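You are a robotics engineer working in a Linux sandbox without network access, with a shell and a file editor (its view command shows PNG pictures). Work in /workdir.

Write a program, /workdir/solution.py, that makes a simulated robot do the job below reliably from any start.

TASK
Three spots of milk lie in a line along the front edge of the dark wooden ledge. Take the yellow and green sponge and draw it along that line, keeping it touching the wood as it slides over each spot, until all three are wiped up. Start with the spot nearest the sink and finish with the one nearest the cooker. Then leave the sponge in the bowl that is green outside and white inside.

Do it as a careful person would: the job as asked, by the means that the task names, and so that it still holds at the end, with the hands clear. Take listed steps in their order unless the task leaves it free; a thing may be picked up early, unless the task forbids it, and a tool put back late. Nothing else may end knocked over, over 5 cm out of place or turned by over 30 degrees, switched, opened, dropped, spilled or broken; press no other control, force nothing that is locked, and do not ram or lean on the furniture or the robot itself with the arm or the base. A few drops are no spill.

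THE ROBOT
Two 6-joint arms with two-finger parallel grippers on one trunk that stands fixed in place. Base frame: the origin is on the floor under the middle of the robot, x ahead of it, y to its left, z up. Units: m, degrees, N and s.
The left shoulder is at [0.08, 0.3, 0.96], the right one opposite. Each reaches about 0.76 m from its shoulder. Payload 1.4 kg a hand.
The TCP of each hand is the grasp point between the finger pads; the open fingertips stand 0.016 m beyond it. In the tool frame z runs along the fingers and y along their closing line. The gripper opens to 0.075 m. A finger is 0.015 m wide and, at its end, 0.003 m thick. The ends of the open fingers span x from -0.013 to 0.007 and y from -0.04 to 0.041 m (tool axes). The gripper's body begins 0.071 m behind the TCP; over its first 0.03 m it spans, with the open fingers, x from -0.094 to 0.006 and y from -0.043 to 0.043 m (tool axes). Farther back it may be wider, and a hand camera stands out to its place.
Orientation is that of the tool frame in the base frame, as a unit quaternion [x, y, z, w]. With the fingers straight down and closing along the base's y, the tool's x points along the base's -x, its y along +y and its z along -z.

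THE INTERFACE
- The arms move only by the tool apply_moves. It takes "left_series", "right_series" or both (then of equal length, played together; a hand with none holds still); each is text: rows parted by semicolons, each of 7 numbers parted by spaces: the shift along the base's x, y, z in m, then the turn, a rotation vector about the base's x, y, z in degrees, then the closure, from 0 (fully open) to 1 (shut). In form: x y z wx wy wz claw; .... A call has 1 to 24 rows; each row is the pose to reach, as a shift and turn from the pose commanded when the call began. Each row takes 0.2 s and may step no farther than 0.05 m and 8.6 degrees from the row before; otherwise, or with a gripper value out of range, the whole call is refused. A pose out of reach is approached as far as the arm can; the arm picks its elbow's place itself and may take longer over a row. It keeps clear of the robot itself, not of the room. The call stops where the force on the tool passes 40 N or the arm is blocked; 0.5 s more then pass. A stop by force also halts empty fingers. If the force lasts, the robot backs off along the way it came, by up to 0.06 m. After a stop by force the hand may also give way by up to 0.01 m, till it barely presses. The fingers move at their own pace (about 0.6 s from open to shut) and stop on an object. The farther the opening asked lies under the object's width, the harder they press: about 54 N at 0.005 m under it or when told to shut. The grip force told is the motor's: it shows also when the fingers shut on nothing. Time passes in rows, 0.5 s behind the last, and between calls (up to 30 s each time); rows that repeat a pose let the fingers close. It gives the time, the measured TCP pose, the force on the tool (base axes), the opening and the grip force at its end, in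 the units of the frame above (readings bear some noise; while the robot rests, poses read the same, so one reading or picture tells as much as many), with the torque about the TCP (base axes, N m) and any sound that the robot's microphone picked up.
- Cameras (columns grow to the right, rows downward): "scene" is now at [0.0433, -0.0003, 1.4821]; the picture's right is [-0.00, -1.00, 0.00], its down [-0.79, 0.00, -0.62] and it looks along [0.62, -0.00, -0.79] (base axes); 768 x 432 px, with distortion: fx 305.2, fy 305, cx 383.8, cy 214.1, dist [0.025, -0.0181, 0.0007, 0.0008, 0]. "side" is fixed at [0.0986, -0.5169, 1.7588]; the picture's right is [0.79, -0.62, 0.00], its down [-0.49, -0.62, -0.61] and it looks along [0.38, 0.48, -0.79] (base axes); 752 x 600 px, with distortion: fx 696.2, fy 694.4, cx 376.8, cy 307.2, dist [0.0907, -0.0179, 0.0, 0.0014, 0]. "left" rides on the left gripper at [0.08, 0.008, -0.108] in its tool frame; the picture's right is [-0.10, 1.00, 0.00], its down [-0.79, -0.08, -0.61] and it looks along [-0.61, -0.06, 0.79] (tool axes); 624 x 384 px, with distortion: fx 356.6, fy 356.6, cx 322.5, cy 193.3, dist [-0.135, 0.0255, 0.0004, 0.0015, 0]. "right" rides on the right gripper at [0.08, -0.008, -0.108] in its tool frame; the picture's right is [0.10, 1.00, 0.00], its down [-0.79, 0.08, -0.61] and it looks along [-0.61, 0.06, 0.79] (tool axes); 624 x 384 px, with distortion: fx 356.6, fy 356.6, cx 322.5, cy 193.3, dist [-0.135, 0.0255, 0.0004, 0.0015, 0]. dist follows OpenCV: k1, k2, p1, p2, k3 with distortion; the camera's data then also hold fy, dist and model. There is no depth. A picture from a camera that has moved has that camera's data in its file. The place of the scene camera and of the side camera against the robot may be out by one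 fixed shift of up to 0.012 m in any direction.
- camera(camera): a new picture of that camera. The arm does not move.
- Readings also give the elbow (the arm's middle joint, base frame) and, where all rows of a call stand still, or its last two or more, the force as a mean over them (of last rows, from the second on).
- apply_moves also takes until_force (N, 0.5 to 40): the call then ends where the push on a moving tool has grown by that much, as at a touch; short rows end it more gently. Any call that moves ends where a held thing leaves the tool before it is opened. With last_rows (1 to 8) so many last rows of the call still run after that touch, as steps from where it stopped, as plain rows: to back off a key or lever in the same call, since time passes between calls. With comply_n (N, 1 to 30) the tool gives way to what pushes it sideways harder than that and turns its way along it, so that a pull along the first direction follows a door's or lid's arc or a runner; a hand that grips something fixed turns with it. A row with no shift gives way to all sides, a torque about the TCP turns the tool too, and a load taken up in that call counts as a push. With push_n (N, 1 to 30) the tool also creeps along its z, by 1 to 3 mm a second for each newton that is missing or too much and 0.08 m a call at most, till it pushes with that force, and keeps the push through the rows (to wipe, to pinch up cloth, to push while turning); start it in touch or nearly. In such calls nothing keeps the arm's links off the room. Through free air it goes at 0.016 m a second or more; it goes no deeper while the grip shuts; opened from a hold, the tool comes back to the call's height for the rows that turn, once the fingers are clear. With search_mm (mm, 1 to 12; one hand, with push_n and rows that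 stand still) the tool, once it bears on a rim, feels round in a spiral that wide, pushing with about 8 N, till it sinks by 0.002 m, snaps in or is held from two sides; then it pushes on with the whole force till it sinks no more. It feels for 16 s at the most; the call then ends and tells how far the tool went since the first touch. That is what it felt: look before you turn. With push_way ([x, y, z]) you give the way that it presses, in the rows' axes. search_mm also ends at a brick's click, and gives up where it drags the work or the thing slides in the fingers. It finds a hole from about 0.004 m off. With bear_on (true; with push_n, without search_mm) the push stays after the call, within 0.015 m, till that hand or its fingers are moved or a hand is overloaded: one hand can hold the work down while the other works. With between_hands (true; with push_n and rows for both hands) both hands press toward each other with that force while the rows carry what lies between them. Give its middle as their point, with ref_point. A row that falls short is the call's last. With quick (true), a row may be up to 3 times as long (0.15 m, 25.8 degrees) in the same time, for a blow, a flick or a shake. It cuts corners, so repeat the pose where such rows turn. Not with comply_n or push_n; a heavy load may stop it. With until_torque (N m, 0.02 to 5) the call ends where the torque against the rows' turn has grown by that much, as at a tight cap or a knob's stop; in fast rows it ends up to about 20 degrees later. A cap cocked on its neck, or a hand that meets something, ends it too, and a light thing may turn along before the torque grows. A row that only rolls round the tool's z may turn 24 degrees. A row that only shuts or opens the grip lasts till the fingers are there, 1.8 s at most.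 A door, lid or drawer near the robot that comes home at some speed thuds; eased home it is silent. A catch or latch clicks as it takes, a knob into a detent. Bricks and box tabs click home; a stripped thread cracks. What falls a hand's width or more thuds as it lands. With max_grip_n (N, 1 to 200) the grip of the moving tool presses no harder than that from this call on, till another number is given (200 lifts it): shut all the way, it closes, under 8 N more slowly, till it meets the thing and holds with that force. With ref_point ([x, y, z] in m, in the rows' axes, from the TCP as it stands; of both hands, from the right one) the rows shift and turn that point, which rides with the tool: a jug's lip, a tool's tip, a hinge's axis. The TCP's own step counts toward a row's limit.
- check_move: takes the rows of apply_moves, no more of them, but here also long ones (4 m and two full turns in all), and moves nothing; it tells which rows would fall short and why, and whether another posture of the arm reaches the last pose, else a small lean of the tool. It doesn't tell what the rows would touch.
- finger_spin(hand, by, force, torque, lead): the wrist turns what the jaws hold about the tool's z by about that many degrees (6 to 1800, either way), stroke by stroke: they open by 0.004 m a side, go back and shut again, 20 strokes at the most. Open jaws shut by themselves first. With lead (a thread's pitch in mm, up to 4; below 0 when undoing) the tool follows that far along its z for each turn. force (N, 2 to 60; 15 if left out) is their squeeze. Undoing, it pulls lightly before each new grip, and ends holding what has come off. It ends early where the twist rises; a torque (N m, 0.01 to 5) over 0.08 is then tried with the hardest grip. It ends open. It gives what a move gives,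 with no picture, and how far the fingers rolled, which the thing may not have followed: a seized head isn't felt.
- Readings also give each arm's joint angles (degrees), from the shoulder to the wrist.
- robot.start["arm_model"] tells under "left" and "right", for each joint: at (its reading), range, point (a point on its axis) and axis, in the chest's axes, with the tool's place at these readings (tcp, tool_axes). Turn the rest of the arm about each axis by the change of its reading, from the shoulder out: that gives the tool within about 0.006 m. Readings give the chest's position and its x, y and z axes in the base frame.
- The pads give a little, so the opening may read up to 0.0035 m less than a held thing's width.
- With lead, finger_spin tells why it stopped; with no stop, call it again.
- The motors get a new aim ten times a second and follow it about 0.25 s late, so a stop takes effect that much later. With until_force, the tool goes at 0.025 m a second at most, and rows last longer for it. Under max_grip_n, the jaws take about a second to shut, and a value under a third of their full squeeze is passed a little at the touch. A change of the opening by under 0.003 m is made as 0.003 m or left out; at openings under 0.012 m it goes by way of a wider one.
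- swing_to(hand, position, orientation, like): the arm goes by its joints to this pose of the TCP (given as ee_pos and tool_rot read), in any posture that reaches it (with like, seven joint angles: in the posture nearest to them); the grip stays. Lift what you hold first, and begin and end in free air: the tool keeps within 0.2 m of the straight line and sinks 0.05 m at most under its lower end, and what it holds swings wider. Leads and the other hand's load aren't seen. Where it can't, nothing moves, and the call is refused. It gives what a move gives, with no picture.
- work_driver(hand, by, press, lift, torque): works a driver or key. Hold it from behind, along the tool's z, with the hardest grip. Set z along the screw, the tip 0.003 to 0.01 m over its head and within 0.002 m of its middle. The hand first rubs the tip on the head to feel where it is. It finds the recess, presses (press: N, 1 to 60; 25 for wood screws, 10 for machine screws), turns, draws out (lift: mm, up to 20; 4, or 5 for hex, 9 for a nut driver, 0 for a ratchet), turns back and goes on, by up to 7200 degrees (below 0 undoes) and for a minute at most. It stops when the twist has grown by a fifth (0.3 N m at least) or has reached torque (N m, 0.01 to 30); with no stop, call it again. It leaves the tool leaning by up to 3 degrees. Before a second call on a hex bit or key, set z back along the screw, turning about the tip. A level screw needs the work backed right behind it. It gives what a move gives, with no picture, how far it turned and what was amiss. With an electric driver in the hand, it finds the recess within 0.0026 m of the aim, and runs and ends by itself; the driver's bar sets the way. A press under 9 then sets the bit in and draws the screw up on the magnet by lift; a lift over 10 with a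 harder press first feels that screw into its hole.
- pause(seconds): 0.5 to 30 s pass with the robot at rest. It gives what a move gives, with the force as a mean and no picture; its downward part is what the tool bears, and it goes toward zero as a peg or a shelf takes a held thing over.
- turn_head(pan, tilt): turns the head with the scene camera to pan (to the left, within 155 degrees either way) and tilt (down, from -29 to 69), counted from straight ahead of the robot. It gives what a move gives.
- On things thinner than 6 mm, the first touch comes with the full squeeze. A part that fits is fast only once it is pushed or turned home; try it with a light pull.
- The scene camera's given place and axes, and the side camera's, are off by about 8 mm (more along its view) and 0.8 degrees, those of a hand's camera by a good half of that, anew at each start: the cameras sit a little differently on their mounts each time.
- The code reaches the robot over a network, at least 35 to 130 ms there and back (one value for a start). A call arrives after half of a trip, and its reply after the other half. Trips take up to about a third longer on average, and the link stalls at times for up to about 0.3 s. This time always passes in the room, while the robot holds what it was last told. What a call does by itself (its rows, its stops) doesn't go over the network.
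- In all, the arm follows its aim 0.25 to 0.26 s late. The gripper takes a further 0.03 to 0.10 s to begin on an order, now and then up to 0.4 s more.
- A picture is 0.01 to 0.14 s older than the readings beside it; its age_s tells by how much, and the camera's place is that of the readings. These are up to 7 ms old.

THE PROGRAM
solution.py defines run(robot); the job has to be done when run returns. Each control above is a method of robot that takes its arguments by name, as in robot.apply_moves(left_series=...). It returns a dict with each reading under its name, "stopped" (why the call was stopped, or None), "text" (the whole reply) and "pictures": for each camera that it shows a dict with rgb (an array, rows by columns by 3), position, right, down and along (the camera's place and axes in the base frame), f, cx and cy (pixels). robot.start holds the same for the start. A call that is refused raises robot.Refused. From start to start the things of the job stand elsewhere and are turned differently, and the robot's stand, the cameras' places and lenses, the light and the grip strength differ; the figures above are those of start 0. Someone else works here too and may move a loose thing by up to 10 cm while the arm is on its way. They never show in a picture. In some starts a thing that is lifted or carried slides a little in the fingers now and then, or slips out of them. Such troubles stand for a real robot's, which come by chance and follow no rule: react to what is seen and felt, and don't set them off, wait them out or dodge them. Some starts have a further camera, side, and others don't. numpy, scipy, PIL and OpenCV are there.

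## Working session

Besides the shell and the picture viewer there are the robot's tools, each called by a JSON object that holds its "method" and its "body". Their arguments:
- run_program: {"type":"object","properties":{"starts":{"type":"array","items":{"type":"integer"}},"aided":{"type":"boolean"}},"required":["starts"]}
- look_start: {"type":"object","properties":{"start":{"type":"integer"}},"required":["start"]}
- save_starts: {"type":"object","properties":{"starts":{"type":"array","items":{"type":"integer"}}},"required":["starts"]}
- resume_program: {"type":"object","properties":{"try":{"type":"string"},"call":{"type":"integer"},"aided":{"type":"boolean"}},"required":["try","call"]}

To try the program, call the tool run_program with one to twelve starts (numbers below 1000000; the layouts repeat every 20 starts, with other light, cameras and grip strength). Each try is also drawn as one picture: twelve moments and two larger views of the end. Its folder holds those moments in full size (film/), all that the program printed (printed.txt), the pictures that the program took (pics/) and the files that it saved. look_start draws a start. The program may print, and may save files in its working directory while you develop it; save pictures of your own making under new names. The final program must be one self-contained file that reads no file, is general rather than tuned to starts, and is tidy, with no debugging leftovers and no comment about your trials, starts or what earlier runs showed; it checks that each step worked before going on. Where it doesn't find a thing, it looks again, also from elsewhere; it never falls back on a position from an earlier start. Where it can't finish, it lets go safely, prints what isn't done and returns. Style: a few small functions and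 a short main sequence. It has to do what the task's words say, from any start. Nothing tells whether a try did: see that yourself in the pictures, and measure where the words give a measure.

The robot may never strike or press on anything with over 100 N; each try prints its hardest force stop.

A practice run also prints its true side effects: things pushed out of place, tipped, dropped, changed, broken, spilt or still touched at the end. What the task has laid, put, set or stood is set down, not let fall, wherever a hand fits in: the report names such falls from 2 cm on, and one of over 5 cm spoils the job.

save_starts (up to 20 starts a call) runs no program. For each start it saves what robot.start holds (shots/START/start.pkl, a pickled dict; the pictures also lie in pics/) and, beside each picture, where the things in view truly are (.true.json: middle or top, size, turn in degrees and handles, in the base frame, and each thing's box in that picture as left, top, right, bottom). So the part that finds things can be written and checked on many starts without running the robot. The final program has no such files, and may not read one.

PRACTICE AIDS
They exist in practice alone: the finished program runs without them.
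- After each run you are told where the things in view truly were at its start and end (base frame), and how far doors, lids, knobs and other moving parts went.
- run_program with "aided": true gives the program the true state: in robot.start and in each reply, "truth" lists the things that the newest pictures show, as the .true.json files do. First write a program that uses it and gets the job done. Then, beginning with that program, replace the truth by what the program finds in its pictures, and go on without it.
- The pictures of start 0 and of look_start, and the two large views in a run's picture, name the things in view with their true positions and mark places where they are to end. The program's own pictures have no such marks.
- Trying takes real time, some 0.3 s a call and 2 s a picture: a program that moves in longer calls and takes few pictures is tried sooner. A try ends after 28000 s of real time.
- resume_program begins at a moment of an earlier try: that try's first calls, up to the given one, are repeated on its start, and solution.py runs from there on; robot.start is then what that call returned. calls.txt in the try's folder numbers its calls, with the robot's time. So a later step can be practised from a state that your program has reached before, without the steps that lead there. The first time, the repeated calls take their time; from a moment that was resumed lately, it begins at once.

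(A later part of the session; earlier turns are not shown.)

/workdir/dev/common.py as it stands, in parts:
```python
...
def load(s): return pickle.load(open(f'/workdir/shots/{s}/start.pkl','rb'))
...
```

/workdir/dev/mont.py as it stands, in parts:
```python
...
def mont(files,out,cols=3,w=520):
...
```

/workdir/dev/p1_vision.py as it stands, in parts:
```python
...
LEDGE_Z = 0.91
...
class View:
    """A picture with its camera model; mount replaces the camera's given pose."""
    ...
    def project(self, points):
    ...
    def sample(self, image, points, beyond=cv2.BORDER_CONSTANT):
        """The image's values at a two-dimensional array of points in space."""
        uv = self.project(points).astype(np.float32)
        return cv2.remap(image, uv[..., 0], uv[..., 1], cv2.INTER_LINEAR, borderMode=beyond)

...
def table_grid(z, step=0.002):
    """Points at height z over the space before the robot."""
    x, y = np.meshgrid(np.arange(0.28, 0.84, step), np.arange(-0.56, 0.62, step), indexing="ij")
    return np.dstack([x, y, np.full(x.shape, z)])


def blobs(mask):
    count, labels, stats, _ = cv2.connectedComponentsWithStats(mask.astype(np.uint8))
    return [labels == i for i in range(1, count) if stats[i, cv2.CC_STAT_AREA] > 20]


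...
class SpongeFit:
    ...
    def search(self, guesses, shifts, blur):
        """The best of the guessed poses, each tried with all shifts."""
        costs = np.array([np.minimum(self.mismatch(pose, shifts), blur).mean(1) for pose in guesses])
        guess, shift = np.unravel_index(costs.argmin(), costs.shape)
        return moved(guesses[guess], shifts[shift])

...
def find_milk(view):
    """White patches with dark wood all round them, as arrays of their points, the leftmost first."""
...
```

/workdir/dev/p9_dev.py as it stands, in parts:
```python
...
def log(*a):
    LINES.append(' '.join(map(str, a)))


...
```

```bash
cd /workdir; grep -h -E '\] (depth|stroke)' runs/008_*/log.txt | cut -c1-170 | awk '{print}' | head -70; cat dev/t12.py; cat dev/mont.py
```

```text
[  72.0] depth 0.011 -10
[  74.5] stroke left pose=[0.4917 0.2519 0.9335] ang=[-9.  40.6  1.7] lag=[11.7  9.2 10.1] F=[-0.6, 3.3, 2.8] w=0.041 gf=8.5
[  78.0] stroke left pose=[0.4886 0.1265 0.9343] ang=[-9.4 39.8  0.5] lag=[6.6 5.8 9.8] F=[-4.3, 4.0, 0.1] w=0.041 gf=7.9
[  81.3] stroke left pose=[0.4851 0.0043 0.9344] ang=[-9.5 39.5  0.2] lag=[4.1 6.6 9.1] F=[-4.3, 5.8, 0.2] w=0.041 gf=8.0
[  83.4] stroke left pose=[ 0.4857 -0.0683  0.9347] ang=[-9.4 39.4  0. ] lag=[4.4 5.2 9.3] F=[-4.9, 6.6, -0.6] w=0.041 gf=7.6
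[  64.7] depth 0.017 0
[  67.1] stroke left pose=[0.5033 0.3868 0.9303] ang=[ 1.4 37.2  2.3] lag=[13.3 13.8 12.9] F=[6.4, 4.1, 3.3] w=0.0425 gf=7.1
[  70.7] stroke left pose=[0.4994 0.2555 0.9308] ang=[ 1.1 37.1  1.1] lag=[ 9.4  9.5 11.4] F=[-3.4, 3.3, 1.4] w=0.0425 gf=7.3
[  74.0] stroke left pose=[0.4943 0.126  0.9321] ang=[ 1.1 36.2  1. ] lag=[ 6.3  8.  10.7] F=[-3.8, 4.6, 1.2] w=0.0425 gf=6.9
[  76.0] stroke left pose=[0.4925 0.0581 0.9336] ang=[ 0.8 35.9  0.7] lag=[ 5.   8.1 10.5] F=[-7.8, 7.4, 0.5] w=0.0425 gf=7.2
[  64.0] depth 0.018 0
[  68.3] stroke left pose=[0.4488 0.3737 0.9313] ang=[ 1.6 33.9  3.8] lag=[13.8 19.7 15. ] F=[3.3, 3.6, 5.0] w=0.041 gf=7.7
[  71.9] stroke left pose=[0.4479 0.2347 0.9299] ang=[ 0.4 33.9  0.6] lag=[11.9  5.7 11.6] F=[-3.2, 4.1, 2.0] w=0.041 gf=8.2
[  75.3] stroke left pose=[0.4424 0.1113 0.9298] ang=[ 0.4 32.7  0.1] lag=[8.4 6.3 9.5] F=[-1.9, 4.7, 3.4] w=0.041 gf=8.9
[  77.4] stroke left pose=[0.4411 0.0431 0.9306] ang=[ 0.2 32.3  0. ] lag=[7.4 6.1 9.8] F=[-3.1, 5.9, 1.6] w=0.041 gf=8.4
[  64.7] depth 0.013 -20
[  67.3] stroke left pose=[0.5352 0.2593 0.9312] ang=[-19.1  47.3   2.1] lag=[11.   9.9 10.5] F=[4.6, 2.9, 3.0] w=0.0411 gf=8.4
[  70.9] stroke left pose=[0.5324 0.1343 0.9326] ang=[-19.4  47.3   0.9] lag=[ 6.2  5.9 10.4] F=[-5.2, 3.5, 0.4] w=0.0411 gf=8.3
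[  74.3] stroke left pose=[0.5315 0.0121 0.9342] ang=[-19.5  46.8   0.5] lag=[ 5.3  5.7 10.6] F=[-9.0, 7.6, 0.3] w=0.0411 gf=8.4
[  76.5] stroke left pose=[ 0.5312 -0.0637  0.9362] ang=[-19.6  46.6   0.1] lag=[ 4.3  4.3 11. ] F=[-0.7, 2.5, 0.9] w=0.0411 gf=7.9
[  63.9] depth 0.014 0
[  66.2] stroke left pose=[0.5075 0.372  0.9324] ang=[ 0.5 32.6  1. ] lag=[ 6.5 12.  12.2] F=[2.9, 2.3, 2.4] w=0.0414 gf=7.3
[  69.8] stroke left pose=[0.5019 0.2402 0.9338] ang=[ 0.2 32.2 -0.2] lag=[ 1.9  7.2 11.6] F=[-5.0, 3.1, 0.1] w=0.0414 gf=7.5
[  73.0] stroke left pose=[0.4946 0.1113 0.935 ] ang=[-0.  31.6 -0.6] lag=[-0.4  6.3 10.8] F=[-3.9, 3.9, 0.5] w=0.0414 gf=7.2
[  74.9] stroke left pose=[0.4932 0.0419 0.9361] ang=[-0.2 31.3 -0.6] lag=[-0.2  4.9 10.1] F=[-6.0, 6.0, -2.0] w=0.0414 gf=7.6
[  67.3] depth 0.014 -20
[  69.8] stroke left pose=[0.5584 0.3224 0.9314] ang=[-19.3  40.2   2.5] lag=[12.2 12.  11.5] F=[6.0, 2.7, 3.4] w=0.0424 gf=7.6
[  73.4] stroke left pose=[0.5525 0.193  0.9324] ang=[-19.5  40.    1.3] lag=[ 6.3  6.6 10.5] F=[-2.4, 2.9, 1.9] w=0.0424 gf=7.6
[  76.5] stroke left pose=[0.5474 0.0654 0.9338] ang=[-19.7  39.6   0.8] lag=[ 5.2  5.  10.4] F=[-4.2, 4.3, 0.0] w=0.0424 gf=7.7
[  78.9] stroke left pose=[ 0.5454 -0.0079  0.9353] ang=[-19.8  39.4   0.4] lag=[ 4.4  6.1 10.5] F=[-6.5, 5.4, 0.0] w=0.0424 gf=7.0
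[  40.9] depth 0.021 0
[  43.3] stroke left pose=[0.5613 0.3698 0.9267] ang=[ 1.2 41.   2.2] lag=[11.3 12.8 13.4] F=[4.1, 4.1, 2.8] w=0.0412 gf=7.3
[  46.7] stroke left pose=[0.5614 0.2395 0.9288] ang=[ 1.2 40.8  1. ] lag=[ 8.4  8.5 13.5] F=[-5.4, 3.6, 1.2] w=0.041 gf=8.1
[  50.0] stroke left pose=[0.5602 0.1129 0.9309] ang=[ 1.3 40.4  0.7] lag=[ 7.2  7.9 13.6] F=[-5.0, 5.6, 0.8] w=0.041 gf=8.2
[  52.1] stroke left pose=[0.5596 0.0444 0.9327] ang=[ 1.1 40.1  0.5] lag=[ 5.8  7.4 13.4] F=[-5.2, 7.8, 1.3] w=0.041 gf=7.5
[  74.2] depth 0.010 0
[  76.5] stroke left pose=[0.5055 0.313  0.9345] ang=[ 1.4 36.5  2.6] lag=[12.5 15.  10.3] F=[6.2, 3.4, 3.3] w=0.0395 gf=8.7
[  80.0] stroke left pose=[0.4975 0.1823 0.9346] ang=[ 0.8 36.2  1. ] lag=[5.5 7.3 9.1] F=[-4.2, 3.5, 0.8] w=0.0395 gf=9.0
[  83.3] stroke left pose=[0.491  0.0586 0.9345] ang=[ 0.7 35.6  0.7] lag=[5.  8.6 8.9] F=[-3.1, 5.0, 1.7] w=0.0395 gf=8.1
[  85.6] stroke left pose=[ 0.4888 -0.011   0.9344] ang=[ 0.5 35.4  0.5] lag=[4.7 7.  8.9] F=[-4.8, 6.8, -0.2] w=0.0395 gf=8.2
[  77.0] depth 0.015 0
[  79.4] stroke left pose=[0.509  0.4281 0.9313] ang=[ 2.  32.9  3.9] lag=[10.  22.1 11.5] F=[4.2, 3.2, 3.8] w=0.0421 gf=5.9
[  82.7] stroke left pose=[0.5095 0.2981 0.9308] ang=[ 1.9 33.1  2.8] lag=[10.5 17.1  9. ] F=[-2.0, 3.5, 2.2] w=0.0421 gf=6.6
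[  85.8] stroke left pose=[0.501  0.1684 0.9315] ang=[ 1.3 32.1  1.8] lag=[ 5.  12.4  9.7] F=[-4.9, 4.1, 2.0] w=0.0424 gf=7.9
[  87.9] stroke left pose=[0.5007 0.1002 0.9324] ang=[ 1.1 31.8  1.8] lag=[ 5.5 12.2  9.9] F=[-5.8, 6.3, 1.3] w=0.0424 gf=7.6
[  73.5] depth 0.021 -30
[  76.1] stroke left pose=[0.5441 0.2637 0.9261] ang=[-28.8  44.3   2.8] lag=[13.5 11.7 13.1] F=[3.9, 2.4, 3.9] w=0.0426 gf=7.5
[  79.8] stroke left pose=[0.5431 0.1365 0.9278] ang=[-29.3  44.4   1.6] lag=[ 8.6  6.5 12.8] F=[-4.5, 3.7, 1.3] w=0.0426 gf=7.4
[  83.2] stroke left pose=[0.541  0.0123 0.9306] ang=[-29.4  44.3   1. ] lag=[ 8.5  5.3 13.6] F=[-10.0, 8.4, -0.2] w=0.0426 gf=7.9
[  85.5] stroke left pose=[ 0.5405 -0.066   0.934 ] ang=[-29.5  43.8   0.7] lag=[ 7.3  4.6 15. ] F=[-4.9, 4.1, 0.6] w=0.0426 gf=7.6
[  66.4] depth 0.019 0
[  68.8] stroke left pose=[0.5538 0.3229 0.9297] ang=[ 1.7 41.6  2.9] lag=[13.8 17.9 15.2] F=[4.6, 3.6, 3.8] w=0.0425 gf=7.7
[  72.3] stroke left pose=[0.5472 0.189  0.9308] ang=[ 0.8 40.9  0.9] lag=[ 7.2  8.  14.3] F=[-3.7, 4.0, 1.5] w=0.0423 gf=7.7
[  75.6] stroke left pose=[0.544  0.0655 0.9307] ang=[ 0.8 40.2  0.7] lag=[ 6.   8.5 12.2] F=[-4.4, 4.3, 0.2] w=0.0423 gf=7.4
[  77.7] stroke left pose=[ 0.5417 -0.0044  0.9321] ang=[ 0.6 39.5  0.4] lag=[ 4.3  6.6 11.6] F=[-5.7, 7.3, -0.6] w=0.0423 gf=7.3
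[  65.7] depth 0.018 -30
[  68.2] stroke left pose=[0.5363 0.2431 0.928 ] ang=[-29.6  46.8   1.5] lag=[ 8.8  5.1 12.8] F=[2.1, 1.6, 2.9] w=0.0423 gf=8.1
[  71.5] stroke left pose=[0.5333 0.1221 0.928 ] ang=[-29.4  46.4   1.1] lag=[ 4.8  7.1 10.8] F=[-5.4, 3.2, 2.1] w=0.0423 gf=8.0
[  74.8] stroke left pose=[ 0.5302 -0.0027  0.9297] ang=[-29.5  46.8   0.5] lag=[ 5.7  4.3 10.7] F=[-4.6, 5.0, 0.1] w=0.0423 gf=8.4
[  77.2] stroke left pose=[ 0.5288 -0.0805  0.9312] ang=[-29.6  46.4   0.2] lag=[ 5.2  4.1 10.5] F=[-10.5, 9.8, -1.3] w=0.0423 gf=8.1
# show hand pictures of a run with masks and fit from truth: t12.py RUN:idx,idx ...
import sys,types,pickle,re
exec(open('p1_vision.py').read()+open('p2_arm.py').read()+open('p3_plan.py').read())
from mont import mont
np.set_printoptions(suppress=True,precision=4)
ims=[]
for arg in sys.argv[1:]:
    run,idx=arg.split(':')
    L=pickle.load(open(f'../runs/{run}/log.pkl','rb'));start=L.pop(0)
    robot=types.SimpleNamespace(start=start);A={k:Arm(robot,k) for k in ('left','right')}
    nominal={}
    for k,a in A.items():
        g=View(start['pictures'][k]).pose;h=a.reading;nominal[k]=Pose(h.R.T@(g.p-h.p),h.R.T@g.R)
    for i in map(int,idx.split(',')):
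        n,cam,r=L[i];p=r['pictures'][cam];v=View(p,A[cam].mount);fit=SpongeFit(v,FINGER_GREY)
        im=p['rgb'][...,::-1].copy();raw=im.copy()
        gm,ym=v.colours(FINGER_GREY)
        for m,c in ((gm,(255,128,0)),(ym,(255,0,255))):
            cs,_=cv2.findContours(m,cv2.RETR_LIST,cv2.CHAIN_APPROX_NONE);cv2.drawContours(im,cs,-1,c,1)
        pts,_=finger_edges()
        for u in v.project(pts): cv2.circle(im,tuple(np.round(u).astype(int)),0,(0,255,255),-1)
        t=[t for t in r.get('truth') or [] if t['name']=='sponge']
        if t:
            t=t[0];c=np.array(t['corners'])[:,:2];e=sorted([c[1]-c[0],c[2]-c[1]],key=lambda v:-np.linalg.norm(v))[0]
            g=View(p).pose;R=g.R@nominal[cam].R.T;hand=Pose(g.p-R@nominal[cam].p,R)
            best=None
            for rest in ((0,) if t['top_z']<.96 else (90,-90)):
                lying=sponge_pose(Sponge(on_ledge(t['centre']),bearing(e),rest))
                guess=Pose(hand.R.T@(lying.p-hand.p),hand.R.T@lying.R)
                seen,share=fit.refine(fit.search([guess],cube(.045,19),15),[0.02]*3,[4]*3,1.5)
                if best is None or share>best[0]: best=share,seen,lying
            share,seen,lying=best
            R=lying.R@seen.R.T;off=hand.p-lying.p+R@seen.p;tw=rotvec(R@hand.R.T)
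            for o,_ in fit.outlines(seen):
                for u in v.project(o@seen.R.T+seen.p): cv2.circle(im,tuple(np.round(u).astype(int)),1,(0,0,255),-1)
            print(run,i,f'share {share:.2f} off {(off*1000).round(1)} twist {tw.round(1)} seen in tool {(seen.p*1000).round(1)}')
        ims+=[raw[:300,60:580],im[:300,60:580]]
mont(ims,'v.png',2,624)
import sys,cv2,numpy as np,glob
def mont(files,out,cols=3,w=520):
    ims=[]
    for f in files:
        i=cv2.imread(f) if isinstance(f,str) else f
        i=cv2.resize(i,(w,int(w*i.shape[0]/i.shape[1])),interpolation=cv2.INTER_AREA)
        if isinstance(f,str): cv2.putText(i,'/'.join(f.split('/')[-3::2]),(4,14),0,.45,(0,255,255),1)
        ims.append(i)
    h=max(i.shape[0] for i in ims);ims=[np.pad(i,((0,h-i.shape[0]),(0,0),(0,0))) for i in ims]
    while len(ims)%cols: ims.append(ims[0]*0)
    cv2.imwrite(out,np.vstack([np.hstack(ims[k:k+cols]) for k in range(0,len(ims),cols)]))
if __name__=='__main__': mont(sys.argv[3:],'/workdir/dev/v.png',int(sys.argv[1]),int(sys.argv[2]))
```

```bash
cd /workdir; cut -c1-200 runs/009_start56/log.txt | grep -n -A28 'SABOTAGE slip' | head -70; ls runs/009_start56 runs/009_start56/film; cat runs/009_start56/printed.txt
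```

```text
117:[ 116.7] SABOTAGE slip right pose=[ 0.5157 -0.0436  0.936 ] ang=[-21.2  39.2   0.3] lag=[ 1.7 -1.2  7.3] F=[-3.4, -2.4, 0.2] w=0.0417 gf=7.7
118-         #88 r rows=1 t=118.0 p=[0.5076, -0.0532, 0.9534] ang=[-20.7  38.1   1.5] F=[-4.8, -3.4, -1.9] w=0.0746 gf=0.0  
119-         #89 r rows=1 t=119.0 p=[0.5089, -0.0525, 0.9541] ang=[-20.7  38.3   1.8] F=[0.8, -0.1, 1.9] w=0.0415 gf=4.1  
120-         #90 r rows=3 t=120.2 p=[0.4846, -0.0673, 0.959] ang=[-20.7  37.3   0.7] F=[5.2, 4.6, 1.2] w=0.0413 gf=3.7  
121-         #91 r rows=2 t=121.2 p=[0.4804, -0.0692, 0.9596] ang=[-20.6  36.9   0.1] F=[-2.0, -2.9, -3.1] w=0.0413 gf=3.2  
122-         #92 r rows=2 t=122.1 p=[0.481, -0.0656, 0.9694] ang=[-20.5  37.2   0.7] F=[-1.1, -1.4, -1.6] w=0.0413 gf=3.0  
123-         #93 r rows=2 t=123.1 p=[0.4815, -0.0655, 0.9693] ang=[-20.6  37.3   0.8] F=[3.1, 2.4, 0.6] w=0.0413 gf=3.3  
124-         #94 r rows=12 t=126.2 p=[0.667, -0.2808, 1.0328] ang=[ 2.4 53.5  1.4] F=[-3.1, 0.1, -1.8] w=0.0413 gf=3.2  
125-         #95 r rows=1 t=127.0 p=[0.6671, -0.2805, 1.0331] ang=[ 2.4 53.4  1.4] F=[-8.1, 0.1, -2.8] w=0.0413 gf=3.3  
126-         #96 r rows=2 t=128.0 p=[0.6671, -0.2791, 1.0333] ang=[ 2.4 53.5  1.5] F=[0.5, 0.3, 1.8] w=0.0413 gf=3.3  
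127-         #97 r rows=2 t=128.9 p=[0.6667, -0.2791, 1.0285] ang=[ 2.4 53.2  1.5] F=[8.5, 1.0, 3.8] w=0.0413 gf=3.2  
128-         #98 pic 18 scene sponge [0.668, -0.28, 0.994] yaw 4 top 1.018 bowl [0.676, -0.287, 0.944]
129-[ 128.9] bowl over [ 0.688 -0.281  0.978] [ 0.679 -0.27   0.978] [ 2.7835 15.    ] 1.780
130-[ 128.9] align [-0.0265  0.0125  0.    ] believed [ 0.6786 -0.2713  1.0223]
131-         #99 r rows=3 t=130.6 p=[0.6986, -0.299, 1.0417] ang=[ 2.5 55.   1.4] F=[-6.3, 1.1, -1.9] w=0.0413 gf=3.2  
132-         #100 r rows=2 t=131.6 p=[0.6974, -0.299, 1.0135] ang=[ 2.6 51.5  1.7] F=[-5.6, 0.7, -1.9] w=0.0413 gf=3.7  
133-         #101 r rows=2 t=132.4 p=[0.7008, -0.2993, 1.0265] ang=[ 2.6 53.4  1.5] F=[0.9, 1.5, -0.3] w=0.0413 gf=3.3  
134-         #102 r rows=2 t=133.7 p=[0.7004, -0.302, 1.0185] ang=[ 2.3 52.5  1.7] F=[0.6, 1.2, 0.0] w=0.0413 gf=3.4  
135-         #103 r rows=10 t=136.3 p=[0.7098, -0.2994, 0.9805] ang=[ 2.7 59.5  1.2] F=[8.8, -0.6, 4.9] w=0.0415 gf=3.7  
136-[ 136.3] down right pose=[ 0.6896 -0.2793  0.9794] ang=[ 2.2 59.6 -0.5] lag=[ 7.1  2.  20.8] F=[8.8, -0.6, 4.9] w=0.0415 gf=3.7
137-         #104 r rows=1 t=137.3 p=[0.6978, -0.2981, 0.9649] ang=[ 3.  55.5  1.4] F=[1.4, 0.7, 3.2] w=0.075 gf=0.1  
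138-         #105 r rows=8 t=139.5 p=[0.6117, -0.2978, 1.0166] ang=[ 2.6 55.8  1. ] F=[5.9, -0.6, 1.0] w=0.075 gf=0.0  
139-         #106 r rows=12 t=142.5 p=[0.2831, -0.4193, 1.0091] ang=[-9.8 20.1  1. ] F=[1.5, 0.7, 0.8] w=0.075 gf=0.1  
140-         #108 pic 19 scene sponge [0.694, -0.306, 0.954] yaw -23 top 0.99 bowl [0.682, -0.3, 0.944]
141-[ 143.6] scene sponge=None bowl=[ 0.691 -0.294  0.978] spots=[[0.547, 0.259], [0.546, 0.133], [0.543, 0.01]] milk=0
runs/009_start56:
calls.txt
film
film.png
log.pkl
log.txt
pics
printed.txt
solution.py

runs/009_start56/film:
00_0s.png
01_13s.png
02_26s.png
03_43s.png
04_57s.png
05_69s.png
06_78s.png
07_86s.png
08_100s.png
09_119s.png
10_136s.png
11_144s.png
```

```bash
cd /workdir; cat > dev/t17.py <<'E'
# grip force traces per hold: t17.py RUNDIRS
import sys,re,os,numpy as np
for d in sys.argv[1:]:
    f=d+'/log.txt' if os.path.exists(d+'/log.txt') else d+'/printed.txt'
    holds=[];cur=[]
    for l in open(f):
        m=re.search(r'rows=\d+ .* w=([\d.]+) gf=([\d.]+)',l)
        if 'SABOTAGE slip' in l: cur.append(-1)
        if m:
            g=float(m.group(2))
            if g>1.5: cur.append(g)
            elif cur: holds.append(cur);cur=[]
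    print(d.split('/')[-1],' | '.join(f'{h[0]:.1f}>{min(h):.1f}/{h[-1]:.1f}' for h in holds))
E
python dev/t17.py runs/007* runs/008* runs/009*
```

```text
007_start11 7.4>6.5/7.2 | 8.2>7.1/7.8
007_start12 7.1>6.2/7.2 | 7.2>6.7/7.9 | 7.9>6.6/6.8
007_start13 8.1>6.9/8.0 | 7.4>6.7/7.8
007_start14 7.6>6.5/8.0 | 7.8>6.8/7.5
007_start15 7.9>6.8/7.6 | 7.3>6.2/7.6 | 7.7>7.0/7.7
007_start16 8.3>7.1/7.7 | 8.6>7.4/7.7 | 8.3>6.9/7.9
007_start17 8.2>7.1/7.1 | 7.9>6.9/7.7
007_start18 7.4>6.9/8.0 | 8.5>7.1/7.6
007_start19 8.2>7.2/8.0 | 8.5>7.7/8.1
007_start2 7.9>6.6/7.6 | 8.6>7.1/8.1
007_start4 8.2>7.4/8.2
008_start20 8.6>6.7/8.4 | 8.8>7.2/7.7 | 8.8>7.2/8.1
008_start21 8.1>6.2/7.3 | 7.8>6.7/7.5
008_start23 7.7>7.1/7.9 | 8.1>7.2/7.8
008_start24 7.8>7.2/8.5 | 8.7>7.5/7.8
008_start27 7.9>6.8/7.8 | 7.2>7.2/7.7
008_start28 7.1>6.5/8.1 | 7.5>6.4/7.4 | 7.9>6.8/7.4
008_start30 7.5>6.8/7.4 | 7.9>6.8/7.6
008_start32 7.1>7.1/8.2 | 7.3>7.3/8.6 | 8.1>8.0/8.0
008_start35 7.9>7.0/8.2 | 8.8>5.9/7.5 | 8.0>6.7/7.7
008_start36 7.5>6.5/7.2 | 7.8>6.6/7.0 | 7.9>7.0/8.1
008_start38 7.1>6.4/6.5 | 8.1>6.9/7.4
008_start44 8.5>7.4/7.8 | 8.2>7.0/7.5
009_start42 8.4>-1.0/-1.0 | 8.4>7.3/7.6 | 8.0>7.0/7.6
009_start45 6.9>6.3/7.5 | 14.6>13.8/14.2
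009_start46 7.4>6.5/7.4 | 7.2>-1.0/-1.0 | 8.0>6.7/8.0 | 7.6>7.0/7.5
009_start48 8.8>7.1/7.9 | 8.0>-1.0/-1.0 | 5.9>5.3/7.0 | 7.0>6.6/7.6 | 7.2>6.1/6.6
009_start49 8.2>-1.0/-1.0 | 7.3>5.7/7.5 | 8.1>6.7/7.5
009_start50 7.6>-1.0/-1.0 | 3.1>3.1/6.0 | 7.5>6.6/6.9
009_start52 7.5>7.0/7.8 | 8.1>-1.0/-1.0 | 1.9>1.9/1.9 | 8.0>7.0/7.8
009_start54 7.1>-1.0/-1.0 | 7.7>7.7/7.7 | 8.1>7.2/8.1
009_start56 8.7>7.6/8.3 | 9.0>7.3/7.9 | 7.7>-1.0/-1.0 | 4.1>3.0/3.7
009_start58 7.4>6.5/7.3 | 7.6>-1.0/-1.0
009_start59 8.1>7.4/8.2 | 14.0>12.7/13.0
009_start60 8.1>6.8/7.3 | 7.8>-1.0/-1.0 | 8.3>6.5/6.5 | 7.3>6.8/7.5
```

```bash
cd /workdir/dev; cat > t18.py <<'E'
# why find_milk drops blobs
import sys,pickle,numpy as np,cv2
exec(open('p1_vision.py').read())
from mont import mont
run,i=sys.argv[1].split(':');L=pickle.load(open(f'../runs/{run}/log.pkl','rb'))[1:]
view=View(L[int(i)][2]['pictures']['scene'])
grid = table_grid(LEDGE_Z)
top = view.sample(view.rgb, grid)
pale, warmth = top.min(2), (top[..., 0] + 4) / (top[..., 2] + 4)
ground = cv2.medianBlur(pale.astype(np.uint8), 61).astype(np.float32)
m=(pale > 1.4 * ground + 12) & (pale > 0.7 * top.max(2)) & (warmth < 1.15)
for blob in blobs(m):
    inner, outer = (cv2.dilate(blob.astype(np.uint8), np.ones((k, k), np.uint8)) > 0 for k in (7, 21))
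    ring = outer & ~inner
    print(grid[blob].mean(0).round(3),blob.sum(),'warm',np.percentile(warmth[ring],[10,25,50]).round(2),np.median(warmth[blob]).round(2),'pale',np.percentile(pale[ring],[20,50,80]).round(),np.median(pale[blob]).round(),np.ptp(grid[blob],axis=0).round(3))
im=top[::-1,::-1,::-1].astype(np.uint8).copy();im2=im.copy();im2[m[::-1,::-1]]=(0,0,255)
mont([im,im2],'v.png',1,1180)
E
python t18.py 009_start56:4
```

```text
[ 0.356 -0.263  0.91 ] 840 warm [1.17 1.26 1.44] 0.88 pale [18. 22. 29.] 106.0 [0.144 0.144 0.   ]
[0.282 0.476 0.91 ] 23 warm [0.9  0.93 0.96] 1.05 pale [19. 25. 32.] 66.0 [0.006 0.018 0.   ]
[0.299 0.318 0.91 ] 39 warm [1.06 1.08 1.15] 1.06 pale [20. 38. 68.] 64.0 [0.01  0.016 0.   ]
[ 0.44  -0.481  0.91 ] 1539 warm [0.78 1.15 1.53] 0.89 pale [16. 24. 31.] 66.0 [0.212 0.15  0.   ]
[0.347 0.26  0.91 ] 41 warm [1.16 1.18 1.21] 1.14 pale [24. 53. 62.] 67.0 [0.014 0.018 0.   ]
[ 0.349 -0.05   0.91 ] 45 warm [1.17 1.19 1.31] 1.13 pale [33. 48. 83.] 100.0 [0.006 0.026 0.   ]
[0.35 0.22 0.91] 98 warm [1.16 1.18 1.2 ] 1.13 pale [30. 57. 68.] 77.0 [0.01  0.058 0.   ]
[0.353 0.412 0.91 ] 116 warm [1.08 1.1  1.14] 1.01 pale [15. 37. 49.] 91.0 [0.008 0.11  0.   ]
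[ 0.361 -0.556  0.91 ] 22 warm [0.8  0.85 0.88] 0.9 pale [49. 72. 89.] 101.0 [0.012 0.008 0.   ]
[0.546 0.132 0.91 ] 614 warm [1.05 1.09 1.12] 0.91 pale [ 94.  99. 102.] 230.0 [0.06  0.062 0.   ]
[0.543 0.011 0.91 ] 583 warm [1.11 1.14 1.16] 0.91 pale [78. 92. 98.] 230.0 [0.048 0.07  0.   ]
[0.547 0.254 0.91 ] 532 warm [1.02 1.04 1.07] 0.99 pale [104. 109. 117.] 253.0 [0.048 0.062 0.   ]
[ 0.599 -0.473  0.91 ] 264 warm [0.8  0.84 0.89] 0.9 pale [ 9. 15. 23.] 72.0 [0.008 0.168 0.   ]
[ 0.68 -0.49  0.91] 515 warm [0.84 0.87 0.89] 0.91 pale [20. 32. 46.] 85.0 [0.04 0.14 0.  ]
[ 0.708 -0.338  0.91 ] 522 warm [0.79 0.84 0.89] 0.94 pale [ 31.  73. 221.] 226.0 [0.1  0.14 0.  ]
[ 0.699 -0.503  0.91 ] 23 warm [0.85 0.87 0.89] 0.93 pale [37. 44. 65.] 59.0 [0.008 0.01  0.   ]
[ 0.772 -0.414  0.91 ] 103 warm [0.74 0.79 0.85] 0.89 pale [15. 29. 45.] 76.0 [0.142 0.004 0.   ]
[ 0.729 -0.082  0.91 ] 66 warm [0.86 0.87 0.91] 0.9 pale [ 76. 121. 169.] 185.0 [0.012 0.024 0.   ]
[ 0.728 -0.167  0.91 ] 79 warm [0.87 0.87 0.89] 0.89 pale [ 65. 145. 184.] 196.0 [0.008 0.056 0.   ]
[0.737 0.025 0.91 ] 403 warm [0.88 0.92 1.06] 0.86 pale [64. 77. 95.] 145.0 [0.032 0.092 0.   ]
[0.733 0.134 0.91 ] 264 warm [0.83 0.85 1.09] 0.88 pale [ 77.  93. 149.] 178.0 [0.02  0.094 0.   ]
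[0.736 0.249 0.91 ] 244 warm [0.8  0.83 0.97] 0.94 pale [101. 137. 207.] 228.0 [0.024 0.11  0.   ]
[ 0.751 -0.062  0.91 ] 127 warm [0.85 0.87 0.89] 0.87 pale [102. 135. 167.] 180.0 [0.024 0.046 0.   ]
[0.81  0.065 0.91 ] 333 warm [0.92 1.07 1.48] 0.89 pale [27. 54. 91.] 133.0 [0.062 0.026 0.   ]
[ 0.796 -0.506  0.91 ] 52 warm [0.52 0.6  0.72] 0.84 pale [ 5. 19. 30.] 153.0 [0.016 0.012 0.   ]
[ 0.826 -0.49   0.91 ] 69 warm [0.51 0.63 0.74] 0.78 pale [ 5. 16. 30.] 82.0 [0.028 0.014 0.   ]
```

```bash
cd /workdir/dev; cat t9.py; ls ../shots | tr '\n' ' '
```

```text
# head-camera detections on saved starts
import sys
exec(open('p1_vision.py').read())
from common import load,truth
from multiprocessing import Pool
def one(s):
    v=View(load(s)['pictures']['scene']);t=truth(s);b=find_bowl(v);sp=find_sponge(v,b);ts=t['sponge'];tb=t['cereal bowl']
    c=np.array(ts['corners'])[:,:2];e=sorted([c[1]-c[0],c[2]-c[1]],key=lambda v:-np.linalg.norm(v))[0]
    es=None if sp is None else ((sp.p-ts['centre'])[:2]*1000).round()
    eb=None if b is None else ((b-tb['centre'])[:2]*1000).round()
    spots=find_spots(v)
    return f"{s} sponge {es} yaw {None if sp is None else round((sp.yaw-bearing(e)+90)%180-90)} rest {sp and sp.rest} bowl {eb} inbowl {b is not None and sponge_in_bowl(v,b)} spots {None if spots is None else spots[:,:2].round(3).tolist()}"
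if __name__=='__main__': print('\n'.join(Pool(2).map(one,eval(sys.argv[1]))))
0 1 10 11 12 13 14 15 16 17 18 19 2 3 4 5 6 7 8 9 
```

{"method": "save_starts", "body": {"starts": [100,101,102,103,104,105,106,107,108,109,110,111,112,113,114,115,116,117,118,119]}}

```text
shots/100: start.pkl, pics/000_scene.true.json, pics/000_right.true.json, pics/000_left.true.json, pics/000_side.true.json
shots/101: start.pkl, pics/000_scene.true.json, pics/000_right.true.json, pics/000_left.true.json, pics/000_side.true.json
shots/102: start.pkl, pics/000_scene.true.json, pics/000_right.true.json, pics/000_left.true.json, pics/000_side.true.json
shots/103: start.pkl, pics/000_scene.true.json, pics/000_right.true.json, pics/000_left.true.json, pics/000_side.true.json
shots/104: start.pkl, pics/000_scene.true.json, pics/000_right.true.json, pics/000_left.true.json, pics/000_side.true.json
shots/105: start.pkl, pics/000_scene.true.json, pics/000_right.true.json, pics/000_left.true.json, pics/000_side.true.json
shots/106: start.pkl, pics/000_scene.true.json, pics/000_right.true.json, pics/000_left.true.json, pics/000_side.true.json
shots/107: start.pkl, pics/000_scene.true.json, pics/000_right.true.json, pics/000_left.true.json, pics/000_side.true.json
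shots/108: start.pkl, pics/000_scene.true.json, pics/000_right.true.json, pics/000_left.true.json, pics/000_side.true.json
shots/109: start.pkl, pics/000_scene.true.json, pics/000_right.true.json, pics/000_left.true.json, pics/000_side.true.json
shots/110: start.pkl, pics/000_scene.true.json, pics/000_right.true.json, pics/000_left.true.json, pics/000_side.true.json
shots/111: start.pkl, pics/000_scene.true.json, pics/000_right.true.json, pics/000_left.true.json, pics/000_side.true.json
shots/112: start.pkl, pics/000_scene.true.json, pics/000_right.true.json, pics/000_left.true.json, pics/000_side.true.json
shots/113: start.pkl, pics/000_scene.true.json, pics/000_right.true.json, pics/000_left.true.json, pics/000_side.true.json
shots/114: start.pkl, pics/000_scene.true.json, pics/000_right.true.json, pics/000_left.true.json, pics/000_side.true.json
shots/115: start.pkl, pics/000_scene.true.json, pics/000_right.true.json, pics/000_left.true.json, pics/000_side.true.json
shots/116: start.pkl, pics/000_scene.true.json, pics/000_right.true.json, pics/000_left.true.json, pics/000_side.true.json
shots/117: start.pkl, pics/000_scene.true.json, pics/000_right.true.json, pics/000_left.true.json, pics/000_side.true.json
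shots/118: start.pkl, pics/000_scene.true.json, pics/000_right.true.json, pics/000_left.true.json, pics/000_side.true.json
shots/119: start.pkl, pics/000_scene.true.json, pics/000_right.true.json, pics/000_left.true.json, pics/000_side.true.json
```

{"method": "save_starts", "body": {"starts": [120,121,122,123,124,125,126,127,128,129,130,131,132,133,134,135,136,137,138,139]}}

```text
shots/120: start.pkl, pics/000_scene.true.json, pics/000_right.true.json, pics/000_left.true.json, pics/000_side.true.json
shots/121: start.pkl, pics/000_scene.true.json, pics/000_right.true.json, pics/000_left.true.json, pics/000_side.true.json
shots/122: start.pkl, pics/000_scene.true.json, pics/000_right.true.json, pics/000_left.true.json, pics/000_side.true.json
shots/123: start.pkl, pics/000_scene.true.json, pics/000_right.true.json, pics/000_left.true.json, pics/000_side.true.json
shots/124: start.pkl, pics/000_scene.true.json, pics/000_right.true.json, pics/000_left.true.json, pics/000_side.true.json
shots/125: start.pkl, pics/000_scene.true.json, pics/000_right.true.json, pics/000_left.true.json, pics/000_side.true.json
shots/126: start.pkl, pics/000_scene.true.json, pics/000_right.true.json, pics/000_left.true.json, pics/000_side.true.json
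shots/127: start.pkl, pics/000_scene.true.json, pics/000_right.true.json, pics/000_left.true.json, pics/000_side.true.json
shots/128: start.pkl, pics/000_scene.true.json, pics/000_right.true.json, pics/000_left.true.json, pics/000_side.true.json
shots/129: start.pkl, pics/000_scene.true.json, pics/000_right.true.json, pics/000_left.true.json, pics/000_side.true.json
shots/130: start.pkl, pics/000_scene.true.json, pics/000_right.true.json, pics/000_left.true.json, pics/000_side.true.json
shots/131: start.pkl, pics/000_scene.true.json, pics/000_right.true.json, pics/000_left.true.json, pics/000_side.true.json
shots/132: start.pkl, pics/000_scene.true.json, pics/000_right.true.json, pics/000_left.true.json, pics/000_side.true.json
shots/133: start.pkl, pics/000_scene.true.json, pics/000_right.true.json, pics/000_left.true.json, pics/000_side.true.json
shots/134: start.pkl, pics/000_scene.true.json, pics/000_right.true.json, pics/000_left.true.json, pics/000_side.true.json
shots/135: start.pkl, pics/000_scene.true.json, pics/000_right.true.json, pics/000_left.true.json, pics/000_side.true.json
shots/136: start.pkl, pics/000_scene.true.json, pics/000_right.true.json, pics/000_left.true.json, pics/000_side.true.json
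shots/137: start.pkl, pics/000_scene.true.json, pics/000_right.true.json, pics/000_left.true.json, pics/000_side.true.json
shots/138: start.pkl, pics/000_scene.true.json, pics/000_right.true.json, pics/000_left.true.json, pics/000_side.true.json
shots/139: start.pkl, pics/000_scene.true.json, pics/000_right.true.json, pics/000_left.true.json, pics/000_side.true.json
```

{"method": "save_starts", "body": {"starts": [140,141,142,143,144,145,146,147,148,149,150,151,152,153,154,155,156,157,158,159]}}

```text
shots/140: start.pkl, pics/000_scene.true.json, pics/000_right.true.json, pics/000_left.true.json, pics/000_side.true.json
shots/141: start.pkl, pics/000_scene.true.json, pics/000_right.true.json, pics/000_left.true.json, pics/000_side.true.json
shots/142: start.pkl, pics/000_scene.true.json, pics/000_right.true.json, pics/000_left.true.json, pics/000_side.true.json
shots/143: start.pkl, pics/000_scene.true.json, pics/000_right.true.json, pics/000_left.true.json, pics/000_side.true.json
shots/144: start.pkl, pics/000_scene.true.json, pics/000_right.true.json, pics/000_left.true.json, pics/000_side.true.json
shots/145: start.pkl, pics/000_scene.true.json, pics/000_right.true.json, pics/000_left.true.json, pics/000_side.true.json
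shots/146: start.pkl, pics/000_scene.true.json, pics/000_right.true.json, pics/000_left.true.json, pics/000_side.true.json
shots/147: start.pkl, pics/000_scene.true.json, pics/000_right.true.json, pics/000_left.true.json, pics/000_side.true.json
shots/148: start.pkl, pics/000_scene.true.json, pics/000_right.true.json, pics/000_left.true.json, pics/000_side.true.json
shots/149: start.pkl, pics/000_scene.true.json, pics/000_right.true.json, pics/000_left.true.json, pics/000_side.true.json
shots/150: start.pkl, pics/000_scene.true.json, pics/000_right.true.json, pics/000_left.true.json, pics/000_side.true.json
shots/151: start.pkl, pics/000_scene.true.json, pics/000_right.true.json, pics/000_left.true.json, pics/000_side.true.json
shots/152: start.pkl, pics/000_scene.true.json, pics/000_right.true.json, pics/000_left.true.json, pics/000_side.true.json
shots/153: start.pkl, pics/000_scene.true.json, pics/000_right.true.json, pics/000_left.true.json, pics/000_side.true.json
shots/154: start.pkl, pics/000_scene.true.json, pics/000_right.true.json, pics/000_left.true.json, pics/000_side.true.json
shots/155: start.pkl, pics/000_scene.true.json, pics/000_right.true.json, pics/000_left.true.json, pics/000_side.true.json
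shots/156: start.pkl, pics/000_scene.true.json, pics/000_right.true.json, pics/000_left.true.json, pics/000_side.true.json
shots/157: start.pkl, pics/000_scene.true.json, pics/000_right.true.json, pics/000_left.true.json, pics/000_side.true.json
shots/158: start.pkl, pics/000_scene.true.json, pics/000_right.true.json, pics/000_left.true.json, pics/000_side.true.json
shots/159: start.pkl, pics/000_scene.true.json, pics/000_right.true.json, pics/000_left.true.json, pics/000_side.true.json
```

{"method": "save_starts", "body": {"starts": [160,161,162,163,164,165,166,167,168,169,170,171,172,173,174,175,176,177,178,179]}}

```text
shots/160: start.pkl, pics/000_scene.true.json, pics/000_right.true.json, pics/000_left.true.json, pics/000_side.true.json
shots/161: start.pkl, pics/000_scene.true.json, pics/000_right.true.json, pics/000_left.true.json, pics/000_side.true.json
shots/162: start.pkl, pics/000_scene.true.json, pics/000_right.true.json, pics/000_left.true.json, pics/000_side.true.json
shots/163: start.pkl, pics/000_scene.true.json, pics/000_right.true.json, pics/000_left.true.json, pics/000_side.true.json
shots/164: start.pkl, pics/000_scene.true.json, pics/000_right.true.json, pics/000_left.true.json, pics/000_side.true.json
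shots/165: start.pkl, pics/000_scene.true.json, pics/000_right.true.json, pics/000_left.true.json, pics/000_side.true.json
shots/166: start.pkl, pics/000_scene.true.json, pics/000_right.true.json, pics/000_left.true.json, pics/000_side.true.json
shots/167: start.pkl, pics/000_scene.true.json, pics/000_right.true.json, pics/000_left.true.json, pics/000_side.true.json
shots/168: start.pkl, pics/000_scene.true.json, pics/000_right.true.json, pics/000_left.true.json, pics/000_side.true.json
shots/169: start.pkl, pics/000_scene.true.json, pics/000_right.true.json, pics/000_left.true.json, pics/000_side.true.json
shots/170: start.pkl, pics/000_scene.true.json, pics/000_right.true.json, pics/000_left.true.json, pics/000_side.true.json
shots/171: start.pkl, pics/000_scene.true.json, pics/000_right.true.json, pics/000_left.true.json, pics/000_side.true.json
shots/172: start.pkl, pics/000_scene.true.json, pics/000_right.true.json, pics/000_left.true.json, pics/000_side.true.json
shots/173: start.pkl, pics/000_scene.true.json, pics/000_right.true.json, pics/000_left.true.json, pics/000_side.true.json
shots/174: start.pkl, pics/000_scene.true.json, pics/000_right.true.json, pics/000_left.true.json, pics/000_side.true.json
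shots/175: start.pkl, pics/000_scene.true.json, pics/000_right.true.json, pics/000_left.true.json, pics/000_side.true.json
shots/176: start.pkl, pics/000_scene.true.json, pics/000_right.true.json, pics/000_left.true.json, pics/000_side.true.json
shots/177: start.pkl, pics/000_scene.true.json, pics/000_right.true.json, pics/000_left.true.json, pics/000_side.true.json
shots/178: start.pkl, pics/000_scene.true.json, pics/000_right.true.json, pics/000_left.true.json, pics/000_side.true.json
shots/179: start.pkl, pics/000_scene.true.json, pics/000_right.true.json, pics/000_left.true.json, pics/000_side.true.json
```

```bash
cd /workdir/dev; time python t9.py 'range(100,180)' | sed -e 's/spots \[\[.*/spots ok/' | cut -c1-110
```

```text
100 sponge [19. -0.] yaw 0 rest 0 bowl [23. -8.] inbowl False spots ok
101 sponge [14. -3.] yaw 0 rest 0 bowl [16. -9.] inbowl False spots ok
102 sponge [-10.  10.] yaw 1 rest 0 bowl [-6. 10.] inbowl False spots ok
103 sponge [11. -4.] yaw 0 rest 0 bowl [11. -4.] inbowl False spots ok
104 sponge [  2. -10.] yaw 1 rest 0 bowl [  3. -13.] inbowl False spots ok
105 sponge [6. 5.] yaw 0 rest 0 bowl [8. 4.] inbowl False spots ok
106 sponge [-2. -1.] yaw -1 rest 0 bowl [-3. -5.] inbowl False spots ok
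107 sponge [3. 6.] yaw -2 rest 0 bowl [4. 3.] inbowl False spots None
108 sponge [  2. -16.] yaw 0 rest 0 bowl [  7. -21.] inbowl False spots ok
109 sponge [ 5. 11.] yaw 2 rest 0 bowl [ 2. 12.] inbowl False spots None
110 sponge [ 23. -12.] yaw 0 rest 0 bowl [ 29. -16.] inbowl False spots ok
111 sponge [-1. -7.] yaw 0 rest 0 bowl [  0. -11.] inbowl False spots ok
112 sponge [-3. -0.] yaw 1 rest 0 bowl [-1.  0.] inbowl False spots ok
113 sponge [15. -7.] yaw 0 rest 0 bowl [16. -9.] inbowl False spots ok
114 sponge [6. 2.] yaw 0 rest 0 bowl [ 7. -3.] inbowl False spots ok
115 sponge [16. 10.] yaw -2 rest 0 bowl [15. 11.] inbowl False spots None
116 sponge [ -6. -15.] yaw -1 rest 0 bowl [ -1. -21.] inbowl False spots ok
117 sponge [-6.  4.] yaw -1 rest 0 bowl [-3.  7.] inbowl False spots ok
118 sponge [ 2. 13.] yaw -1 rest 0 bowl [6. 9.] inbowl False spots ok
119 sponge [-5. 10.] yaw 1 rest 0 bowl [-1. 17.] inbowl False spots ok
120 sponge [ 7. 11.] yaw 0 rest 0 bowl [11.  4.] inbowl False spots ok
121 sponge [ 7. -6.] yaw -2 rest 0 bowl [11. -1.] inbowl False spots ok
122 sponge [27. 13.] yaw -1 rest 0 bowl [25. 11.] inbowl False spots None
123 sponge [22.  4.] yaw 0 rest 0 bowl [23.  1.] inbowl False spots ok
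124 sponge [21.  3.] yaw 1 rest 0 bowl [23.  6.] inbowl False spots ok
125 sponge [ 4. -7.] yaw -1 rest 0 bowl [  6. -12.] inbowl False spots ok
126 sponge [ 1. -0.] yaw 0 rest 0 bowl [ 4. -7.] inbowl False spots ok
127 sponge [9. 3.] yaw -1 rest 0 bowl [9. 2.] inbowl False spots None
128 sponge [-5. -7.] yaw 0 rest 0 bowl [-4. -7.] inbowl False spots ok
129 sponge [-3.  4.] yaw 1 rest 0 bowl [-8.  4.] inbowl False spots None
130 sponge [-8. -9.] yaw 0 rest 0 bowl [ -7. -11.] inbowl False spots None
131 sponge [-6. 15.] yaw 1 rest 0 bowl [-7. 18.] inbowl False spots ok
132 sponge [15. -7.] yaw 0 rest 0 bowl [ 15. -12.] inbowl False spots ok
133 sponge [ 4. -3.] yaw -2 rest 0 bowl [3. 2.] inbowl False spots ok
134 sponge [  7. -17.] yaw -1 rest 0 bowl [ 12. -21.] inbowl False spots ok
135 sponge [  6. -11.] yaw -2 rest 0 bowl [  6. -10.] inbowl False spots None
136 sponge [-21.   2.] yaw -1 rest 0 bowl [-23.   2.] inbowl False spots ok
137 sponge [14.  4.] yaw 0 rest 0 bowl [18. -1.] inbowl False spots ok
138 sponge [-2. 11.] yaw 0 rest 0 bowl [-1. 10.] inbowl False spots ok
139 sponge [ 11. -16.] yaw 0 rest 0 bowl [ 13. -18.] inbowl False spots ok
140 sponge [-0. 16.] yaw 0 rest 0 bowl [-1. 19.] inbowl False spots ok
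141 sponge [-4.  0.] yaw -3 rest 0 bowl [-3. -1.] inbowl False spots ok
142 sponge [-9. -7.] yaw -3 rest 0 bowl [-11.   0.] inbowl False spots None
143 sponge [31. -7.] yaw 0 rest 0 bowl [ 30. -10.] inbowl False spots ok
144 sponge [17. -7.] yaw 4 rest 0 bowl [ 19. -10.] inbowl False spots ok
145 sponge [-2.  3.] yaw 1 rest 0 bowl [ 1. -1.] inbowl False spots ok
146 sponge [6. 0.] yaw -1 rest 0 bowl [ 9. -2.] inbowl False spots ok
147 sponge [-1. -6.] yaw -1 rest 0 bowl [ 1. -2.] inbowl False spots ok
148 sponge [ 5. -4.] yaw 1 rest 0 bowl [12. -4.] inbowl False spots ok
149 sponge [23. 11.] yaw 0 rest 0 bowl [23.  9.] inbowl False spots None
150 sponge [30. -5.] yaw 0 rest 0 bowl [38. -9.] inbowl False spots None
151 sponge [ 8. -3.] yaw 0 rest 0 bowl [13. -5.] inbowl False spots ok
152 sponge [17. -1.] yaw 0 rest 0 bowl [17. -4.] inbowl False spots ok
153 sponge [-1. -1.] yaw 0 rest 0 bowl [5. 0.] inbowl False spots ok
154 sponge [13. 15.] yaw 1 rest 0 bowl [17. 10.] inbowl False spots ok
155 sponge [10. -2.] yaw 0 rest 0 bowl [13. -8.] inbowl False spots None
156 sponge [13. -6.] yaw -1 rest 0 bowl [ 17. -10.] inbowl False spots ok
157 sponge [-6. -3.] yaw -1 rest 0 bowl [-3. -7.] inbowl False spots ok
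158 sponge None yaw None rest None bowl [2. 8.] inbowl False spots ok
159 sponge [ 16. -11.] yaw 0 rest 0 bowl [ 19. -17.] inbowl False spots ok
160 sponge [12. -6.] yaw 0 rest 0 bowl [18. -9.] inbowl False spots ok
161 sponge [-7.  1.] yaw -1 rest 0 bowl [-2. -2.] inbowl False spots None
162 sponge [7. 5.] yaw 1 rest 0 bowl [14.  4.] inbowl False spots None
163 sponge [ -5. -12.] yaw -1 rest 0 bowl [ -2. -15.] inbowl False spots ok
164 sponge [24. -1.] yaw 0 rest 0 bowl [25. -9.] inbowl False spots ok
165 sponge [  5. -15.] yaw 0 rest 0 bowl [ 10. -16.] inbowl False spots ok
166 sponge [1. 8.] yaw 1 rest 0 bowl [5. 5.] inbowl False spots ok
167 sponge [13. -3.] yaw -1 rest 0 bowl [13. -2.] inbowl False spots ok
168 sponge [-13.  18.] yaw -1 rest 0 bowl [-17.  21.] inbowl False spots ok
169 sponge [-2.  1.] yaw 2 rest 0 bowl [2. 1.] inbowl False spots None
170 sponge [ 6. -6.] yaw 1 rest 0 bowl [ 9. -6.] inbowl False spots ok
171 sponge [23. 10.] yaw 1 rest 0 bowl [28.  5.] inbowl False spots ok
172 sponge [-1. -7.] yaw 0 rest 0 bowl [ -1. -11.] inbowl False spots ok
173 sponge [ -8. -11.] yaw 0 rest 0 bowl [ -5. -13.] inbowl False spots ok
174 sponge [-12.  -6.] yaw 0 rest 0 bowl [-10.  -9.] inbowl False spots ok
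175 sponge [  0. -12.] yaw 0 rest 0 bowl [  5. -16.] inbowl False spots None
176 sponge [10. -8.] yaw -3 rest 0 bowl [ 8. -8.] inbowl False spots ok
177 sponge [-0. -1.] yaw -2 rest 0 bowl [ 1. -2.] inbowl False spots ok
178 sponge None yaw None rest None bowl [10. -6.] inbowl False spots ok
179 sponge [19. -3.] yaw 0 rest 0 bowl [ 19. -10.] inbowl False spots ok
real	0m30.759s
user	0m54.385s
sys	0m5.332s
```

```bash
cd /workdir/dev; cat > t19.py <<'E'
import sys,numpy as np,cv2
exec(open('p1_vision.py').read())
from common import load
from mont import mont
ims=[]
for s in eval(sys.argv[1]):
    p=load(s)['pictures']['scene'];v=View(p);u=v.project(np.array([.5,.05,.91])).astype(int)
    im=p['rgb'][...,::-1].copy();ms=find_milk(v)
    for m in ms: cv2.circle(im,tuple(v.project(m.mean(0)).astype(int)),2,(0,0,255),-1)
    im=im[max(0,u[1]-80):u[1]+55,u[0]-215:u[0]+215].copy()
    cv2.putText(im,f'{s} {[len(m) for m in ms]}',(4,14),0,.45,(0,255,255),1);ims.append(im)
mont(ims,'v.png',3,500)
E
python t19.py '[107,109,115,122,127,129,130,135,142,149,150,155,161,162,169,175,158,178]'
```

```text
(no output)
```

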